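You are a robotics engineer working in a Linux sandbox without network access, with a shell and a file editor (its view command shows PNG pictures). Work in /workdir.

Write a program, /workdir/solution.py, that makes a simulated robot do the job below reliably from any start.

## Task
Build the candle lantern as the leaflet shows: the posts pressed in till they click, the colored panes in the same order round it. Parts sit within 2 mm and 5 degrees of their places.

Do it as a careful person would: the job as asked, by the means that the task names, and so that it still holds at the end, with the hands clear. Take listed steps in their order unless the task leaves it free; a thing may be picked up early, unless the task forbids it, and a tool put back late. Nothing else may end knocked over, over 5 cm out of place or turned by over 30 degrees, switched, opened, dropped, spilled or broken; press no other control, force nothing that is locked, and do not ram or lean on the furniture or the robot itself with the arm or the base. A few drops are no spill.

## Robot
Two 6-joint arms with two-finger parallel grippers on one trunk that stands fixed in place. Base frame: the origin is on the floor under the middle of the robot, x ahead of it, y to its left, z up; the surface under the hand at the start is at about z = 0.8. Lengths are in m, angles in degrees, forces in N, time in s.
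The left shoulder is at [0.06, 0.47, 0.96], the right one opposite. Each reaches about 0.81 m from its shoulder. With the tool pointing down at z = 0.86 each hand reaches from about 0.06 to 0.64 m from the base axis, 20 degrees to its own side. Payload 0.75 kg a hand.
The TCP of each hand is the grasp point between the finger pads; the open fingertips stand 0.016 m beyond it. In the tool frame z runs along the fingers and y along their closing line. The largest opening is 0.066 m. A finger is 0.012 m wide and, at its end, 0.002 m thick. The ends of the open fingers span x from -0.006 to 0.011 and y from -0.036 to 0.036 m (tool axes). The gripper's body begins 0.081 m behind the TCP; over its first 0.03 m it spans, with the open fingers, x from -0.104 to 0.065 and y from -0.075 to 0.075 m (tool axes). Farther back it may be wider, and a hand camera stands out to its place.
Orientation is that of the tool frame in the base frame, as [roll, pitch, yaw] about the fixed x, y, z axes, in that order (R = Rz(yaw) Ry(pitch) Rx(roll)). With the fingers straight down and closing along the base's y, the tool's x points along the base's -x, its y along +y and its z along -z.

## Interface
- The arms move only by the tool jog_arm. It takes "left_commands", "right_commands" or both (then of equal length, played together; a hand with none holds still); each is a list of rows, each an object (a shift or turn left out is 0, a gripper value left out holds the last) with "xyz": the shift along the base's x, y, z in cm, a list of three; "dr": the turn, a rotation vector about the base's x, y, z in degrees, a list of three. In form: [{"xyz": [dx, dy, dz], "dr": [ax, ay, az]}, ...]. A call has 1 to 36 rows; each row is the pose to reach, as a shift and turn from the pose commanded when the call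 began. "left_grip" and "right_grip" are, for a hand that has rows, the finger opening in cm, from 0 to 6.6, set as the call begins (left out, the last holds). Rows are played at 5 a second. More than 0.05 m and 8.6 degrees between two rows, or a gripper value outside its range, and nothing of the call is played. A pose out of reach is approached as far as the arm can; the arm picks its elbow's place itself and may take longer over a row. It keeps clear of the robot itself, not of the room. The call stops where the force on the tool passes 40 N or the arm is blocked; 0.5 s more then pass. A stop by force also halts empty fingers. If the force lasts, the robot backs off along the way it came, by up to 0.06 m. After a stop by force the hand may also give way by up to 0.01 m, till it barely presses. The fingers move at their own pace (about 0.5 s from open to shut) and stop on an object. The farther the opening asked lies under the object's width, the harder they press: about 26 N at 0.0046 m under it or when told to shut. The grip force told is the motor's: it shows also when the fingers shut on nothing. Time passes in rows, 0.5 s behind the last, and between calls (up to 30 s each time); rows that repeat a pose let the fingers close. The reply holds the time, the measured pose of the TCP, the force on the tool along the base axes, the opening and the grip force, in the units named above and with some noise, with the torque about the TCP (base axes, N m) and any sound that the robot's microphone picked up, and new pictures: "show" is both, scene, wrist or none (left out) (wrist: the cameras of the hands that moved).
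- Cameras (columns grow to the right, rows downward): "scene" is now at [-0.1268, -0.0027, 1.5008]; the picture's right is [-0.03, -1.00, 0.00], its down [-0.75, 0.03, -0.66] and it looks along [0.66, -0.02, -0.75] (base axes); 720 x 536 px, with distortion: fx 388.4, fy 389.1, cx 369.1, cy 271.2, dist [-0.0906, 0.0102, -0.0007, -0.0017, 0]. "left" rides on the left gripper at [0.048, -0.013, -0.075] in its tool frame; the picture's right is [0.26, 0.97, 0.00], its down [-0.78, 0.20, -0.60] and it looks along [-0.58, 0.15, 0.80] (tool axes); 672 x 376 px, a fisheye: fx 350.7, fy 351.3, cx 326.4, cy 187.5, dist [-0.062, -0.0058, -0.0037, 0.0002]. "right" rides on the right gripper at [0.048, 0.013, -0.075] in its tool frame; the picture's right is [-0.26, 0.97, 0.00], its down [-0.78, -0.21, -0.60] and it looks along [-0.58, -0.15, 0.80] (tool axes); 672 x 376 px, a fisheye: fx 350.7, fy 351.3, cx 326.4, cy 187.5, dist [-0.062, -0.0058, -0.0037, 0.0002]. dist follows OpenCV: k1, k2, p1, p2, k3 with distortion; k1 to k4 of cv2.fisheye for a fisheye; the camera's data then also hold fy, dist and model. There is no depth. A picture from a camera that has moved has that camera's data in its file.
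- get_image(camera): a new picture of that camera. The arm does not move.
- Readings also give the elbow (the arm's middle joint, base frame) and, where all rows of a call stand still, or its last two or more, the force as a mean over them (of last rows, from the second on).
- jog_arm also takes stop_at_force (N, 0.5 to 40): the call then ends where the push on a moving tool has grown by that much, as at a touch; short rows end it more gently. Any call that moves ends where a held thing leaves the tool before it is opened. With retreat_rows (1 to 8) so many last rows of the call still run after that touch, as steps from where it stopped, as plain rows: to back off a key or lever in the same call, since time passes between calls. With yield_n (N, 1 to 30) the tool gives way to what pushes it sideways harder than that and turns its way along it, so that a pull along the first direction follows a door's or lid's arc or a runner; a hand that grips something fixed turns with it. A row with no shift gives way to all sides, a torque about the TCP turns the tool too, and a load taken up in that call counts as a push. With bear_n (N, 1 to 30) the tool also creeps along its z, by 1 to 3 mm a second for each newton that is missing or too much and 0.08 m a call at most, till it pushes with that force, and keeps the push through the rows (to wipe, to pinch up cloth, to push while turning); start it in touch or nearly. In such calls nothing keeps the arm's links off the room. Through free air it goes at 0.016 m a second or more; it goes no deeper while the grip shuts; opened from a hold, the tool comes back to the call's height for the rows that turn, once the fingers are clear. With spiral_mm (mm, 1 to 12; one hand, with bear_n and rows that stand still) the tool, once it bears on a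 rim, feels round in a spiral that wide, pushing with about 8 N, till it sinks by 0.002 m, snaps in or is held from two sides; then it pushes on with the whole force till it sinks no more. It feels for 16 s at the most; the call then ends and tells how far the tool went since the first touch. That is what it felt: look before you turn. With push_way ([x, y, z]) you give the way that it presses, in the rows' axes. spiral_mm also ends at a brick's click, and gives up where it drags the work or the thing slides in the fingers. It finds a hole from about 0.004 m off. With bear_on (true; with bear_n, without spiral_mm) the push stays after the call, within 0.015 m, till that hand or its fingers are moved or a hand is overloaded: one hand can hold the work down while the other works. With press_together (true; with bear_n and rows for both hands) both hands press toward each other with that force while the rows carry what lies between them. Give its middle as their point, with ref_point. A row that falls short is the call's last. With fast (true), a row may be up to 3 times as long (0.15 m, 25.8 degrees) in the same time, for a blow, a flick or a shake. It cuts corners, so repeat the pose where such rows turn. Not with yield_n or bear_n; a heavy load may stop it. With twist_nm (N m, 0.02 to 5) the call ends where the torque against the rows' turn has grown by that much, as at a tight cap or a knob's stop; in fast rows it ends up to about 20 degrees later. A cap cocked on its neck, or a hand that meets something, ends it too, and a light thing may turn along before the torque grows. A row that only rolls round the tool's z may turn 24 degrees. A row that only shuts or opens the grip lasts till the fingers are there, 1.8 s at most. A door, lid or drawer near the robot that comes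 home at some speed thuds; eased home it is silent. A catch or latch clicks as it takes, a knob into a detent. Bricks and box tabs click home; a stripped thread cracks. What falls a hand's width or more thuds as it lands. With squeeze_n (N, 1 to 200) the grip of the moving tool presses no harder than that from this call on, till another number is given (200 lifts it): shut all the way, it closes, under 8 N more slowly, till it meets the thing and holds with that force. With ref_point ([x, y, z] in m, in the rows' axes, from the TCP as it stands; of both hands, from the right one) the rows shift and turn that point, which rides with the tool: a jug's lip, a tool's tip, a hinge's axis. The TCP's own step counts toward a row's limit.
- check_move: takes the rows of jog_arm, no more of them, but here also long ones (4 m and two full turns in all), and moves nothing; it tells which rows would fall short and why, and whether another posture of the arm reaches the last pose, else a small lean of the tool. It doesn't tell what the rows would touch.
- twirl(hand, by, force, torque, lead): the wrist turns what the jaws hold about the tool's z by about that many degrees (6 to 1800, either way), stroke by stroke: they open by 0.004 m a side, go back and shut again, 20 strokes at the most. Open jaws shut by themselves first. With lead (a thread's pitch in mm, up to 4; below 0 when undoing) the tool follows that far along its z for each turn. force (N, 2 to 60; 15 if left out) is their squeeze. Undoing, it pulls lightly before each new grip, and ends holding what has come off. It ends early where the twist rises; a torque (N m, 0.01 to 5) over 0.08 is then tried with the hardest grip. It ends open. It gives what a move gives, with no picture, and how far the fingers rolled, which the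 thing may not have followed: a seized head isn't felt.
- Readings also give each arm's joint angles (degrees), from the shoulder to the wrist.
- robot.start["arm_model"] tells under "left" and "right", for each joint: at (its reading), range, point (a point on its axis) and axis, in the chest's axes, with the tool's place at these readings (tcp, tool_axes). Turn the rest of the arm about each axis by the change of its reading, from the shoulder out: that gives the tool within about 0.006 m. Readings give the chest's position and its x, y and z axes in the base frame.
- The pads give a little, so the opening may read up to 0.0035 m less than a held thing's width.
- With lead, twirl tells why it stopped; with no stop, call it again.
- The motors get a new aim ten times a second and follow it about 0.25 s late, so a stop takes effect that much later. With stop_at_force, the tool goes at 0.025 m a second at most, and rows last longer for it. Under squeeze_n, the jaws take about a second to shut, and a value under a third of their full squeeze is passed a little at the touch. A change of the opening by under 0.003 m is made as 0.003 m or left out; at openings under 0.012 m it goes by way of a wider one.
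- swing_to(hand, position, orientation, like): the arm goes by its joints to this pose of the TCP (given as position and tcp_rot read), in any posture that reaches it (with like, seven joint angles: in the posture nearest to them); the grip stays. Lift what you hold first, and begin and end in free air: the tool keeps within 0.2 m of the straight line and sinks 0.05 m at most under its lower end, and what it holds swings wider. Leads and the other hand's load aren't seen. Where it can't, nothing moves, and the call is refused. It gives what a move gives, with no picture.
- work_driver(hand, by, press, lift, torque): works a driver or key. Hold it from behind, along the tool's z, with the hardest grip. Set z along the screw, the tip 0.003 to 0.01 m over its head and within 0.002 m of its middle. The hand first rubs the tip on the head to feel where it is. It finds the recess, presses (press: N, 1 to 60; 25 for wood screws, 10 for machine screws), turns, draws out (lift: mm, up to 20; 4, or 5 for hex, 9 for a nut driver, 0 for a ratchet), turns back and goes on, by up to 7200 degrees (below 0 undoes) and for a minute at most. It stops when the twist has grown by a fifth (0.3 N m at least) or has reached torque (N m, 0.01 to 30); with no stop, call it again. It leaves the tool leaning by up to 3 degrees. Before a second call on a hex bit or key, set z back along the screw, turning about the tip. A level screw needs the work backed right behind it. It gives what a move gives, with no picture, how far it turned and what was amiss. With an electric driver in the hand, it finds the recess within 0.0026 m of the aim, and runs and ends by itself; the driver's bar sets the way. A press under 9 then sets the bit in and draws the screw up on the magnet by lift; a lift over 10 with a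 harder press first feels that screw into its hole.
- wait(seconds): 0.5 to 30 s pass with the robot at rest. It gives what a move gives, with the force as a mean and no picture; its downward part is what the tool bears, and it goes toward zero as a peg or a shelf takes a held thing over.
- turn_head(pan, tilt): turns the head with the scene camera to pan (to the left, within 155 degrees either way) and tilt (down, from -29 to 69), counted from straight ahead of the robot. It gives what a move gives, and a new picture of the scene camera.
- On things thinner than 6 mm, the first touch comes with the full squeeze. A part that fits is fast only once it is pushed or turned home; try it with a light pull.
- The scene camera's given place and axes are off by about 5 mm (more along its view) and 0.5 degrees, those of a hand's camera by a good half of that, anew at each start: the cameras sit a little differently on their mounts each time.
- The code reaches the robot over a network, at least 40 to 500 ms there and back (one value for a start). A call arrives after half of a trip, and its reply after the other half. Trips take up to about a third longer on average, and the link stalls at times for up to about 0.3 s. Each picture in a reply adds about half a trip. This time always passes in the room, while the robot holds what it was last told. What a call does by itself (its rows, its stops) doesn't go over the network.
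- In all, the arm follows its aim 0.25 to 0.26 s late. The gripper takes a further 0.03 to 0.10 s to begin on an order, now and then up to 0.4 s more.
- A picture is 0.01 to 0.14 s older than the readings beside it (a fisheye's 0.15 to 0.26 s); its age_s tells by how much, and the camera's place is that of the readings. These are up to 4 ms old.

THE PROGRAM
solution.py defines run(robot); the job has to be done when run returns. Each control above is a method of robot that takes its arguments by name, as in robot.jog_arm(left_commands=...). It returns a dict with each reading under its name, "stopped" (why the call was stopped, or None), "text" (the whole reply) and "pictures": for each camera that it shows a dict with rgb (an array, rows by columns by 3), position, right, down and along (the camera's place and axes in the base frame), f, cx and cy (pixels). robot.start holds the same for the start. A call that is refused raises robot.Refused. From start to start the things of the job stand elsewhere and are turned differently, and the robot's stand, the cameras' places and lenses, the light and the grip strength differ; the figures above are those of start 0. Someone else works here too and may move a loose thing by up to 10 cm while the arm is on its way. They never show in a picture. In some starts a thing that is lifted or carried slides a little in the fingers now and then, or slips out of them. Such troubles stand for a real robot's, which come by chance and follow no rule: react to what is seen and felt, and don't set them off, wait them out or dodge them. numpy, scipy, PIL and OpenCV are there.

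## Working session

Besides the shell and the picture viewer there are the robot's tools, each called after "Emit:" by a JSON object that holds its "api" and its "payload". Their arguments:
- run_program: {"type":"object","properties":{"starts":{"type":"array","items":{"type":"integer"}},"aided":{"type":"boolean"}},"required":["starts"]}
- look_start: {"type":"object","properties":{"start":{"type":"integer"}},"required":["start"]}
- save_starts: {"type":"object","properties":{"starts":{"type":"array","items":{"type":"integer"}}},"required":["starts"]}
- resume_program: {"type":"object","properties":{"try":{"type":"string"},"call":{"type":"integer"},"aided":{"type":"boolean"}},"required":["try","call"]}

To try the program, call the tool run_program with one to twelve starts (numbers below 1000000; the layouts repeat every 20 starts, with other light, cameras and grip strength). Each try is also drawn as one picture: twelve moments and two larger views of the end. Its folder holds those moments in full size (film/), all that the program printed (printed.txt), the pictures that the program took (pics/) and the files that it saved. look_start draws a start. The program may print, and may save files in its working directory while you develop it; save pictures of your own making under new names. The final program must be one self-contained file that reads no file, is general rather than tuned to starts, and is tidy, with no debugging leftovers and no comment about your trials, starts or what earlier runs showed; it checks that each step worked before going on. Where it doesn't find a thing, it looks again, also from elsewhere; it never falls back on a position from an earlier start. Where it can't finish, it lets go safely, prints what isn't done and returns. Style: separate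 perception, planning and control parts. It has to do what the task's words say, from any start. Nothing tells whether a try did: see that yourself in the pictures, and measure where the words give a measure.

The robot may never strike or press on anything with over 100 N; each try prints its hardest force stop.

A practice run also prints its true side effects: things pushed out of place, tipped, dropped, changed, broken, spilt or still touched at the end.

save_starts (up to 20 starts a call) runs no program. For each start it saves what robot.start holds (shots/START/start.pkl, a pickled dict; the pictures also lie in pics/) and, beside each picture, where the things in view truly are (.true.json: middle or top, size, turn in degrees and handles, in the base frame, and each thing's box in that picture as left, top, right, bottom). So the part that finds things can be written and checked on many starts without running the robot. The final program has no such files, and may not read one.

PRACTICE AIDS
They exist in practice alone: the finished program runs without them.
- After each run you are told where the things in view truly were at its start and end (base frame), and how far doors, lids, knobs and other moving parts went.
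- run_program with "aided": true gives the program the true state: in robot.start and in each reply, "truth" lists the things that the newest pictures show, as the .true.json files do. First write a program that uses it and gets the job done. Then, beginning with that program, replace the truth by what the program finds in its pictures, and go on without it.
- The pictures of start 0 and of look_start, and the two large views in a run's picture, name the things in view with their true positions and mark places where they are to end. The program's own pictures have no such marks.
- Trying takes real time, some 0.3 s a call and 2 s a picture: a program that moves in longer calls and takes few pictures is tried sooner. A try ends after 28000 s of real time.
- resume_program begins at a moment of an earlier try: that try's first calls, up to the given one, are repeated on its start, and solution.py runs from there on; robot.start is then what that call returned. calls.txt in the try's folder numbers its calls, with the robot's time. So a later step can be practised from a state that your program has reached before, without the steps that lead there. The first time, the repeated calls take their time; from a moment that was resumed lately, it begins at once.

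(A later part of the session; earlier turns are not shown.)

View /workdir/tmp/a.png

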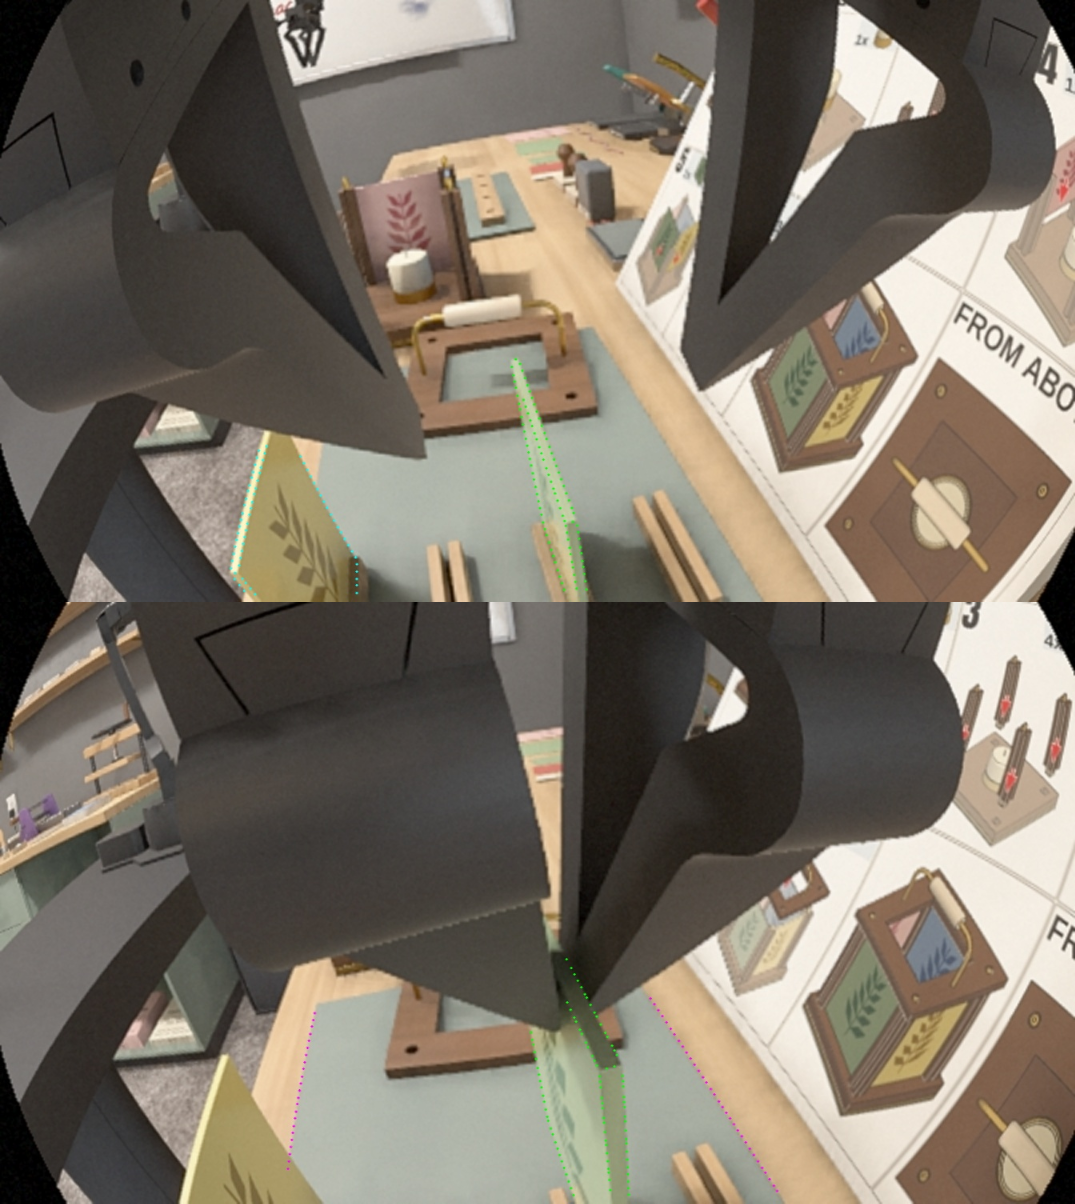

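```bash
cd /workdir && ls && wc -l src/*.py && cat dev/mk.sh && cat dev/final.py && cat dev/ed.py
```

```text
__pycache__
dev
final_v029.py
pics
runs
shots
solution.py
src
src_v021
src_v022
src_v025
src_v027
src_v028
src_v029
src_v031
src_v032
src_v033
src_v034
src_v041
src_v042
start0
tmp
   380 src/a_geometry.py
    80 src/b_picture.py
   391 src/c_belief.py
   195 src/d_survey.py
   503 src/g_plan.py
   239 src/m_arm.py
   526 src/p_job.py
  2314 total
#!/bin/bash
cd /workdir; cat src/[a-y]_*.py dev/truth.py dev/dbg.py "$@" > solution.py; python3 -m py_compile solution.py && echo built
"""concatenates src into the tidy solution.py, without the development calls"""
import glob, re, sys, py_compile
text = ''.join(open(f).read() for f in sorted(glob.glob('/workdir/src/[a-y]_*.py')))
lines = [l for l in text.split('\n') if not re.match(r'\s*(note\(|status\(|self\.score = score)', l)]
out = '\n'.join(lines).rstrip('\n') + '\n'
assert not re.search(r'\b(note|status|fmt|true_offset)\(', out)
path = sys.argv[1] if len(sys.argv) > 1 else '/workdir/solution.py'
open(path, 'w').write(out)
py_compile.compile(path, doraise=True)
print(len(lines), 'lines; longest', max(map(len, lines)), '; over 120:', sum(len(l) > 120 for l in lines))
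def sub(path, old, new, count=1):
    path='/workdir/src/'+{'a':'a_geometry','b':'b_picture','c':'c_belief','d':'d_survey','g':'g_plan','m':'m_arm','p':'p_job'}[path]+'.py'
    s=open(path).read(); assert s.count(old)>=1,(path,old); open(path,'w').write(s.replace(old,new,count))
def cut(path, start, end, new):
    path='/workdir/src/'+{'a':'a_geometry','b':'b_picture','c':'c_belief','d':'d_survey','g':'g_plan','m':'m_arm','p':'p_job'}[path]+'.py'
    s=open(path).read(); a=s.index(start); b=s.index(end,a) if end else len(s); open(path,'w').write(s[:a]+new+s[b:])
```

```bash
cd /workdir && cat src/p_job.py
```

```text
# ======================================================================================
# The job: each step is done, checked, and tried again where it went wrong
# ======================================================================================

class Builder:
    """Does the leaflet's steps with the rig, as the planner advises, and checks each of them."""

    PARKS = {"left": posed(DOWN, (0.3, 0.6, 1.08)), "right": posed(DOWN, (0.3, -0.6, 1.08))}
    GAZES = ((0, 50), (14, 42), (-14, 58))
    HEAD_ERROR, RACK_ERROR = spread(9, 0, 0, 0), spread(5, 0, 0, 0)
    IN_HAND = np.array([1 * MM, 0.5 * MM, 1 * MM, 1.5 * DEG, 2 * DEG, 1.5 * DEG])
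    DIPS = np.array([(0, 0), (0, 0), (-1, 0), (0, 0), (0, 1), (0, -1), (1, 0), (-1, 1), (-1, -1),
                     (-2, 0), (-2, 2), (-2, -2), (-3, 0), (0, 2), (0, -2), (2, 0)])
    TRIES = 5

    def __init__(self, robot):
        self.rig = Rig(robot)
        self.belief, self.arms = self.rig.belief, self.rig.arms
        self.planner = Planner(self.belief)
        self.steps, self.doubts = list(STEPS), []
        self.surveys, self.guesses, self.oriented, self.origins = [], {}, set(), {}

    # Getting about

    def make_room(self, hand):
        """Parks the other hand, unless that is at work."""
        if not self.belief.children(OTHER[hand]):
            self.park(OTHER[hand])

    def travel(self, hand, goal, opening=None):
        """Goes to a tool pose over whatever is in the way."""
        self.make_room(hand)
        arm = self.arms[hand]
        opening = None if self.belief.children(hand) else opening
        arm.move(*self.planner.route(hand, goal, max(arm.opening, opening or 0))[0], grip=opening)

    def park(self, hand):
        arm = self.arms[hand]
        if gap_between(arm.tool, self.PARKS[hand])[0] > 0.06:
            arm.move(*self.planner.route(hand, self.PARKS[hand], arm.opening)[0])

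    def let_go(self, hand, kind):
        """Opens the fingers and draws them back along their length."""
        arm = self.arms[hand]
        arm.grip(kind.loose)
        for back, opening in ((35 * MM, None), (40 * MM, 60 * MM)):
            drawn_back = self.planner.within_reach(hand, arm.tool @ shift(z=-back), arm.tool[:3, 3])
            arm.move(drawn_back, stride=14 * MM, grip=opening)
        if arm.adrift:
            arm.anchor()

    # Finding things

    def locate(self, survey):
        """By name, the guesses of a survey at the mats, the lantern and the loose parts."""
        if not survey.mats:
            return {}
        bodies = self.belief.bodies
        found = {name: [Guess(mat, Survey.MAT_ERROR)] for name, mat in zip(MATS, survey.mats)}
        fixed = [(name, bodies[name].shape, bodies[name].pose) for name in self.planner.seated()]
        found["plinth"] = survey.find_lantern(fixed, yaw_of(self.belief.pose("plinth")) if "plinth" in bodies else 0.0)
        for step in reversed(self.steps):
            if not self.holds(step):
                sought = bool(self.surveys) and step is self.steps[0]
                found[step.name] = survey.find(step.name, step.kind.shape, thorough=sought)
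        found = {name: guesses for name, guesses in found.items() if guesses}
        posts = [name for name in reversed(found) if name.endswith("post") and not found[name][0].rough]
        found.update(zip(posts, sorted((found[name] for name in posts), key=lambda guesses: guesses[0].pose[1, 3])))
        return found

    def survey(self):
        """Starts afresh with all that stands on the table, as the head's camera sees it."""
        step, sights = self.steps[0], []
        for pan, tilt in self.GAZES:
            survey = Survey(self.rig.head_picture(pan, tilt), *self.surveys[:1])
            found = self.locate(survey)
            note('survey', {name: [fmt(guess.pose) for guess in guesses] for name, guesses in found.items()})
            if "plinth" in found:
                sights.append((step.name in found, survey, found))
                if step.name in found or self.holds(step):
                    break
        if not sights:
            raise Mishap("the plinth cannot be found")
        _, survey, self.guesses = max(sights, key=lambda sight: sight[0])
        self.surveys.append(survey)
        for name in self.belief.children(None):
            del self.belief.bodies[name]
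        for name, guesses in self.guesses.items():
            self.belief.place(name, MAT if name in MATS else kind_of(name).shape, *guesses[0])
        self.belief.doubt_together(self.guesses, self.HEAD_ERROR)
        for kind in Survey.RACKS:
            self.belief.doubt_together([name for name in self.guesses if name.endswith(kind)], self.RACK_ERROR)
        self.oriented.clear()

    def suppose(self, name, guess):
        """Believes a guess of the survey, put right by as much as the mats have been since."""
        error = np.mean([self.belief.pose(mat) - self.belief.bodies[mat].pose for mat in MATS], axis=0)[:3, 3]
        deviations = np.hypot(guess.deviations, self.RACK_ERROR)
        self.belief.place(name, kind_of(name).shape, shift(*error) @ guess.pose, deviations)

    def stations(self, hand, target):
        """Takes a free hand's camera to one side of the target after another."""
        self.make_room(hand)
        tried = []
        for tool in self.planner.viewpoints(hand, target):
            if (len(tried) < 4 and all(gap_between(tool, other)[1] > 35 * DEG for other in tried)
                    and self.planner.route(hand, tool, 66 * MM)[1] > 10 * MM):
                tried.append(tool)
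                self.travel(hand, tool, 66 * MM)
                note('view', hand, 'cam', (self.belief.pose((hand, 'mount'))[:3, 3] - target).round(3), 'tilt %.0f' % (lean_of(tool @ DOWN) / DEG))
                yield self.arms[hand]

    def glances(self, hand, target, *names):
        """Sightings of the named parts from one side after another."""
        return (arm.look(*names) for arm in self.stations(hand, target))

    def inspect(self, hand, name, views=1, company=(), target=None):
        """Looks at a part till it has been seen so many times."""
        for seen in self.glances(hand, self.belief.middle(name) if target is None else target, name, *company):
            views -= bool(seen[name])
            if views == 0:
                return
        raise Mishap(f"the {name} is not where it was")

    def verify(self, step):
        """Tells whether a loose part is clearly seen from two sides, in any posture, about where it is believed."""
        belief, name, clear, sure = self.belief, step.name, 0, False
        for count, arm in enumerate(self.stations(step.hand, belief.middle(name))):
            picture = self.rig.picture(arm.hand)
            postures = [self.surveys[-1].resting(belief.middle(name), posture) for posture in step.kind.postures]
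            if belief.recognise(arm.hand, picture, name, postures):
                note('recognised', fmt(belief.pose(name)))
                clear, sure = 0, False
            if belief.observe(arm.hand, picture, [name, *self.planner.neighbours(name)])[name].clear:
                clear += 1
                sure |= belief.tell_ends(arm.hand, picture, name) or lean_of(belief.pose(name)) < 60 * DEG
            if clear >= 2 and sure:
                note('inspected', clear, fmt(self.belief.pose(step.name)))
                return True
            if (clear, count) == (0, 2):
                break
        return False

    def seek(self, step):
        """Goes through the survey's guesses at a part till one holds."""
        for guess in self.guesses.get(step.name, ()):
            if step.name not in self.belief.bodies:
                self.suppose(step.name, guess)
            if not guess.rough or self.verify(step):
                return
            del self.belief.bodies[step.name]
        raise Mishap(f"the {step.name} cannot be found")

    def orient(self, hand):
        """Ties a hand's sense of place to the lantern and the mats."""
        if hand not in self.oriented:
            self.inspect(hand, "plinth", 2, MATS)
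            self.oriented.add(hand)

    # Taking hold

    def reach_for(self, hand, name, hold, company, opening):
        """Puts the open fingers round a part, guided by the hand's camera, which follows the first of the company."""
        arm = self.arms[hand]

        def tool(back, aside=0.0):
            pose = self.belief.pose(name) @ hold
            return self.planner.within_reach(hand, pose @ shift(aside, 0, -back), pose[:3, 3])

        self.travel(hand, tool(85 * MM, 15 * MM), max(opening, 50 * MM))
        if not arm.look(*company)[company[0]]:
            raise Mishap(f"the {name} is not where it was")
        arm.move(tool(45 * MM), grip=opening)
        if arm.look(*company)[company[0]].missing:
            raise Mishap(f"the {name} has been moved")
        arm.move(tool(0), stride=12 * MM)
        note('reach', name, fmt(inverse(hold) @ self.belief.relative(hand, name)))
        if gap_between(arm.tool, tool(0))[0] > 15 * MM:
            arm.move(tool(45 * MM), stride=12 * MM)
            raise Mishap(f"something is in the way to the {name}")

    def take(self, step, kind, hold):
        """Grips a part, lifts it free and checks that it has come along."""
        arm, name = self.arms[step.hand], step.name
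        note('hold', name, fmt(hold @ DOWN), 'tilt %.0f' % (lean_of(hold @ DOWN) / DEG))
        self.reach_for(step.hand, name, hold, [name] + self.planner.neighbours(name), kind.opening)
        arm.grip(0)
        status(arm, 'gripped')
        self.origins[name] = self.belief.pose(name)
        self.rig.sounds.clear()
        gripped = arm.tool @ self.planner.as_gripped(step.hand, name, hold)
        self.belief.place(name, kind.shape, gripped, self.IN_HAND, step.hand)
        arm.move(raised(arm.tool, kind.lift), stride=6 * MM)
        self.check_held(step)
        note('held', fmt(hold @ self.belief.relative(name, step.hand)))

    def holds(self, step):
        return step.name in self.belief.children(step.hand)

    def feels_held(self, step):
        return step.kind.width / 3 < self.arms[step.hand].opening < step.kind.width + 6 * MM

    def check_held(self, step, *others, seen_already=False):
        """Makes sure that the part is between the fingers, and finds how it sits there."""
        arm, name = self.arms[step.hand], step.name
        if not self.feels_held(step):
            raise Mishap(f"the {name} is not in the hand")
        if arm.look(name, *others)[name].missing and not seen_already:
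            self.check_slide(step, step.hand)

    def check_slide(self, step, *hands):
        """Finds with these hands' cameras, in turn, how far the held part has slid between the pads."""
        pictures = {hand: (hand, self.rig.picture(hand)) for hand in dict.fromkeys(hands)}
        if not (self.feels_held(step) and self.belief.follow_slide(step.name, [pictures[hand] for hand in hands])):
            raise Mishap(f"the {step.name} is not seen in the hand")

    def set_down(self, step, rest):
        """Puts the held part down in this pose and lets go."""
        arm = self.arms[step.hand]

        def tool(height):
            return raised(rest, height) @ self.belief.relative(step.hand, step.name)

        self.travel(step.hand, tool(step.kind.lift + step.kind.slide))
        arm.look(step.name, *MATS)
        arm.move(tool(-2 * MM), stride=3 * MM, may_stop=True, stop_at_force=15)
        status(arm, 'set down'); note(fmt(inverse(rest) @ self.belief.pose(step.name)))
        self.belief.place(step.name, step.kind.shape, rest, spread(4, 1, 1, 4))
        self.let_go(step.hand, step.kind)

    def set_right(self, step):
        """Sets a part that lies or is held badly down so that it can be taken better."""
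        rests = self.planner.rests(step)
        if not self.holds(step):
            hold = self.planner.choose_rescue(step, rests)
            if hold is None:
                raise Mishap(f"the {step.name} is out of reach")
            self.take(step, step.kind.fallen(), hold)
        rest = self.planner.choose_rest(step, rests)
        note('rest', None if rest is None else fmt(rest))
        self.set_down(step, self.origins[step.name] if rest is None else rest)
        if not self.verify(step):
            raise Mishap(f"the {step.name} has not stayed as it was set down")

    # Fitting

    def tool_for(self, step, seat, height, offset=(0, 0)):
        """The tool's pose with the held part this far over its seat."""
        return self.belief.pose("plinth") @ seat @ shift(*offset, height) @ self.belief.relative(step.hand, step.name)

    def foot(self, step):
        return apply(self.belief.pose(step.name), Z * step.kind.foot)

    def foot_ends(self, step, seat):
        """Where the ends of the part's foot are, from their places on the rim."""
        ends = np.array([(-step.kind.half, 0, step.kind.foot), (step.kind.half, 0, step.kind.foot)])
        return apply(inverse(seat) @ self.belief.relative(step.name, "plinth"), ends) - ends - Z * step.kind.depth

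    def check_both(self, step):
        """Looks at the lantern and the held part, from the side and from the hand that holds it."""
        side = self.arms[OTHER[step.hand]].look("plinth", step.name)
        if side["plinth"].missing:
            raise Mishap("the lantern has been moved")
        others = [] if step.kind.covers else ["plinth"]
        self.check_held(step, *others, seen_already=bool(side[step.name]))

    def carry(self, step, seat):
        """Brings the held part to just over its seat, and the other hand's camera to where it sees both."""
        kind, hand, watcher = step.kind, step.hand, OTHER[step.hand]
        rim, clear = apply(self.belief.pose("plinth") @ seat, Z * (kind.foot + kind.depth)), 18 * MM + kind.slide

        def over(height):
            return self.planner.within_reach(hand, self.tool_for(step, seat, kind.depth + height), rim + Z * height)

        self.travel(hand, over(max(clear, self.planner.lantern_top() + Planner.ROUTE_GAP - rim[2])))
        self.inspect(watcher, "plinth", target=np.r_[rim[:2], PLINTH_TOP + 60 * MM])
        self.arms[hand].move(over(clear))
        self.check_slide(step, watcher, hand, watcher)
        if self.planner.choose_seat(step) is None:
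            raise Mishap(f"the {step.name} has slid too far between the pads")
        self.arms[hand].move(over(18 * MM))
        self.check_both(step)

    def line_up(self, step, seat, descent, offset):
        """Hovers over the rim till the joints that stick are right, and tells whether they are."""
        kind = step.kind
        for _ in range(6):
            descent.aim(self.tool_for(step, seat, kind.depth, offset), self.foot(step))
            descent.hover((9 * MM, 4 * MM, 3 * MM)[min(descent.landings, 2)])
            self.check_both(step)
            descent.learn()
            descent.aim(self.tool_for(step, seat, kind.depth, offset), self.foot(step))
            miss = descent.stuck_miss(self.foot(step), kind.half)
            note('  hover', (self.foot_ends(step, seat) / MM).round(2).tolist(), 'side %.2f' % (miss / MM), 'dq', ((descent.goal - descent.height * descent.way - descent.arm.joints) / DEG).round(2))
            if descent.landings > 2 and np.abs(self.foot_ends(step, seat)[:, :2]).max() > 8 * MM:
                raise Mishap(f"the {step.name} cannot be brought over its place")
            if descent.landings > 1 and miss < 0.7 * kind.play:
                break
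        return miss < 2 * kind.play

    def enter(self, step, seat, descent):
        """Dips the part on its place, and round about it, till it goes in."""
        arm, kind = self.arms[step.hand], step.kind
        for offset in self.planner.dip_offsets(step, seat, self.DIPS):
            if not self.line_up(step, seat, descent, offset):
                continue
            free = arm.force[2]
            descent.sink(descent.height + 7 * MM)
            note('  SINK', offset / MM, (self.foot_ends(step, seat) / MM).round(2).tolist(), 'F', arm.force, 'free', free, 'q', arm.joints / DEG)
            if arm.force[2] - free < 6 and self.foot_ends(step, seat)[:, 2].max() < -3.5 * MM:
                self.check_both(step)
                note('  seen', (self.foot_ends(step, seat) / MM).round(2).tolist())
                ends = self.foot_ends(step, seat)
                if ends[:, 2].max() < -3 * MM and np.abs(ends[:, :2]).max() < kind.play + 1.5 * MM:
                    return
            self.belief.doubt("plinth", spread(0.7, 0, 0, 0.5))
        raise Mishap(f"the {step.name} does not go in")

    def lower(self, step, seat, descent):
        """Takes the part down as far as the fingers can follow."""
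        arm, kind = self.arms[step.hand], step.kind
        height = self.planner.release_height(kind, self.tool_for(step, seat, 0))
        for tries_left in (3, 2, 1, 0):
            ends = self.foot_ends(step, seat)
            way = ends[:, 2].mean() + kind.depth - height
            status(arm, 'lowered'); note((ends / MM).round(2).tolist(), 'release', height)
            if way < 2.5 * MM + kind.glide / 3 and np.abs(ends[:, 1]).max() < 3 * MM:
                return
            if not tries_left:
                raise Mishap(f"the {step.name} sticks on its way down")
            if kind.glide:
                arm.move(self.tool_for(step, seat, height), stride=8 * MM)
            else:
                descent.sink(np.clip(way, 0, 5 * MM))
            self.check_both(step)

    def click(self, arm, point):
        """Presses ever harder at a point till there is a click, or till the fingers slide."""
        heights = []
        for force in range(8, 37, 4):
            if self.rig.heard("snap") or (heights and heights[0] - heights[-1] > 7 * MM):
                break
            arm.press(point, force)
            heights.append(arm.tool[2, 3])
            status(arm, '  press %d z %.1f' % (force, (heights[-1] - heights[0]) / MM))
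        arm.relax()

    def push_home(self, step):
        """Unless it has clicked, presses a post that stands in its socket down with the fingertips."""
        arm, pin = self.arms[step.hand], KINDS["pin"]
        for _ in range(2):
            hold = None if self.rig.heard("snap") else self.planner.choose_push(step)
            if hold is not None:
                note('NO CLICK')
                self.reach_for(step.hand, step.name, hold, ["plinth", step.name], pin.opening)
                arm.grip(pin.width + 2 * MM)
                self.click(arm, apply(self.belief.pose(step.name), Z * 100 * MM))
                self.let_go(step.hand, pin)
        if not self.rig.heard("snap"):
            self.doubts.append(f"the {step.name} stands in its socket but was not heard to click")

    def suppose_seated(self, step, seat):
        self.belief.place(step.name, step.kind.shape, self.belief.pose("plinth") @ seat, spread(1, 1.5, 1, 1), "plinth")

    def sits(self, step, seat, sighting):
        miss = step_of(inverse(seat) @ self.belief.relative(step.name, "plinth"))
        note('RESULT', step.name, sighting, fmt(nudge(miss)), true_offset(self, step.name, seat))
        return sighting.clear and np.all(np.abs(miss) < spread(2, 2.5, 3, 5))

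    def confirm(self, step, seat, *sightings):
        """Tells whether the part, supposed to be seated, is truly seen there; if so, it rides with the lantern."""
        glances = self.glances(step.hand, self.belief.middle(step.name), "plinth", step.name)
        for seen in itertools.chain(sightings, glances):
            if self.sits(step, seat, seen[step.name]):
                break
            self.suppose_seated(step, seat)
        else:
            del self.belief.bodies[step.name]
            return False
        if step.kind.clicks:
            self.push_home(step)
        doubt = spread(0, 0, 0, 0) if step.kind.clicks else spread(0.3, 0.1, 0.1, 0.3)
        self.belief.place(step.name, step.kind.shape, self.belief.pose("plinth") @ seat, doubt, "plinth")
        return True

    def fit(self, step):
        """Puts the held part into its seat, lets go and checks that it sits there."""
        seat = self.planner.choose_seat(step)
        if seat is None:
            raise Mishap(f"the {step.name}'s place is out of reach")
        self.carry(step, seat)
        descent = Descent(self.arms[step.hand])
        self.enter(step, seat, descent)
        self.lower(step, seat, descent)
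        if step.kind.clicks:
            self.click(self.arms[step.hand], self.foot(step))
        self.suppose_seated(step, seat)
        self.belief.doubt("plinth", spread(1.5, 0, 0, 1))
        self.let_go(step.hand, step.kind)
        if not self.confirm(step, seat, self.arms[OTHER[step.hand]].look("plinth", step.name)):
            raise Mishap(f"the {step.name} is not in its place")

    # Sliding the lantern

    def stroke(self, hand, name, hold, stands):
        """Takes the lantern by one of its parts and slides it through the stands."""
        arm = self.arms[hand]
        note('stroke', hand, name, fmt(hold @ DOWN), fmt(stands[0]), fmt(stands[-1]))
        self.orient(hand)
        company = ["plinth"] if name in self.belief.pieces("plinth") else ["plinth", name]
        self.reach_for(hand, name, hold, company, kind_of(name).opening)
        arm.grip(0)
        status(arm, 'gripped')
        held = inverse(self.planner.lantern) @ arm.tool

        def stand():
            pose = arm.tool @ inverse(held)
            return level(*pose[:2, 3], stands[-1][2, 3], yaw_of(pose))

        arm.move(*(stands[1:] @ held))
        status(arm, 'slid'); note(fmt(stand()))
        arm.move(stands[-1] @ inverse(stand()) @ stands[-1] @ held)
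        arm.relax()
        status(arm, 'slid more'); note(fmt(stand()))
        self.belief.place("plinth", PLINTH, stand() @ inverse(self.planner.quarter), spread(4, 0.5, 0.2, 4))
        self.let_go(hand, kind_of(name))
        self.inspect(hand, "plinth", 1, MATS)
        note('slid to', fmt(self.planner.lantern), 'goal', fmt(stands[-1]))

    def slide(self, goal, favourite):
        """Slides the lantern to a stand, stroke by stroke, if possible with the favourite hand."""
        for _ in range(4):
            distance, angle = gap_between(self.planner.lantern, goal)
            stroke = self.planner.choose_stroke(goal, favourite) if distance > 12 * MM or angle > 7 * DEG else None
            if stroke is None:
                return
            self.stroke(*stroke)

    # The whole

    def fell_into_place(self, step):
        """Looks whether a part that has left the hand sits in its seat."""
        seat = self.planner.quarter @ step.seat
        self.suppose_seated(step, seat)
        return self.confirm(step, seat)

    def get_ready(self, step):
        """Slides the lantern as the coming steps need and takes the part. Tells whether that is held so as to fit."""
        if self.holds(step) and step.kind.rescues and self.planner.held_badly(step):
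            return False
        for _ in range(3):
            goal = self.planner.better_stand([later for later in self.steps if later.hand == step.hand])
            if goal is None:
                break
            self.slide(goal, step.hand)
        hold = None if self.holds(step) else self.planner.choose_hold(step)
        if hold is not None:
            self.take(step, step.kind, hold)
        return self.holds(step)

    def do(self, step, again):
        """One try at a step, from wherever an earlier one may have left the part."""
        if again or step.name not in self.belief.bodies:
            self.start_afresh(step)
        self.orient(OTHER[step.hand] if self.holds(step) else step.hand)
        if not self.holds(step):
            if step.name in self.origins and self.fell_into_place(step):
                return
            self.seek(step)
        for tries_left in (3, 2, 1, 0):
            if self.get_ready(step):
                return self.fit(step)
            if not (tries_left and step.kind.rescues):
                raise Mishap(f"the {step.name} is out of reach")
            self.set_right(step)

    def start_afresh(self, step):
        """Frees the hands from whatever they touch, keeps a part that is still held, and looks round."""
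        if step.name in self.planner.seated() or self.holds(step) and not self.feels_held(step):
            del self.belief.bodies[step.name]
        for hand, arm in self.arms.items():
            if not self.belief.children(hand) and arm.opening < 54 * MM:
                arm.grip(arm.opening + 12 * MM, may_stop=True)
        for hand in (OTHER[step.hand], step.hand):
            self.park(hand)
            self.arms[hand].anchor()
        self.survey()

    def clear_up(self, step):
        """Puts back what is still held and takes both hands away."""
        if self.holds(step) and self.feels_held(step):
            self.attempt("putting a part back", self.set_down, step, self.origins[step.name])
        for hand in (OTHER[step.hand], step.hand):
            self.attempt(f"taking the {hand} hand away", self.park, hand)

    @staticmethod
    def attempt(doing, action, *arguments):
        """Tells whether an action went through. A fit or a search that breaks down counts as a mishap, too."""
        try:
            action(*arguments)
        except (Mishap, ValueError, cv2.error) as mishap:
            print(f"While {doing}: {mishap}.")
            return False
        return True

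    def build(self):
        """Does the steps in their order, and leaves the hands empty and clear."""
        step, failures = self.steps[0], 0
        while self.steps and failures < self.TRIES:
            step, self.planner.blur = self.steps[0], failures
            note('=====', step.name)
            if self.attempt(f"fitting the {step.name}", self.do, step, failures > 0):
                self.steps.pop(0)
                failures = 0
            else:
                failures += 1
        self.clear_up(step)


def run(robot):
    builder = Builder(robot)
    builder.build()
    left = builder.doubts + [f"the {step.name} is not fitted" for step in builder.steps]
    print(f"Not done: {'; '.join(left)}." if left else "The lantern is built.")
```

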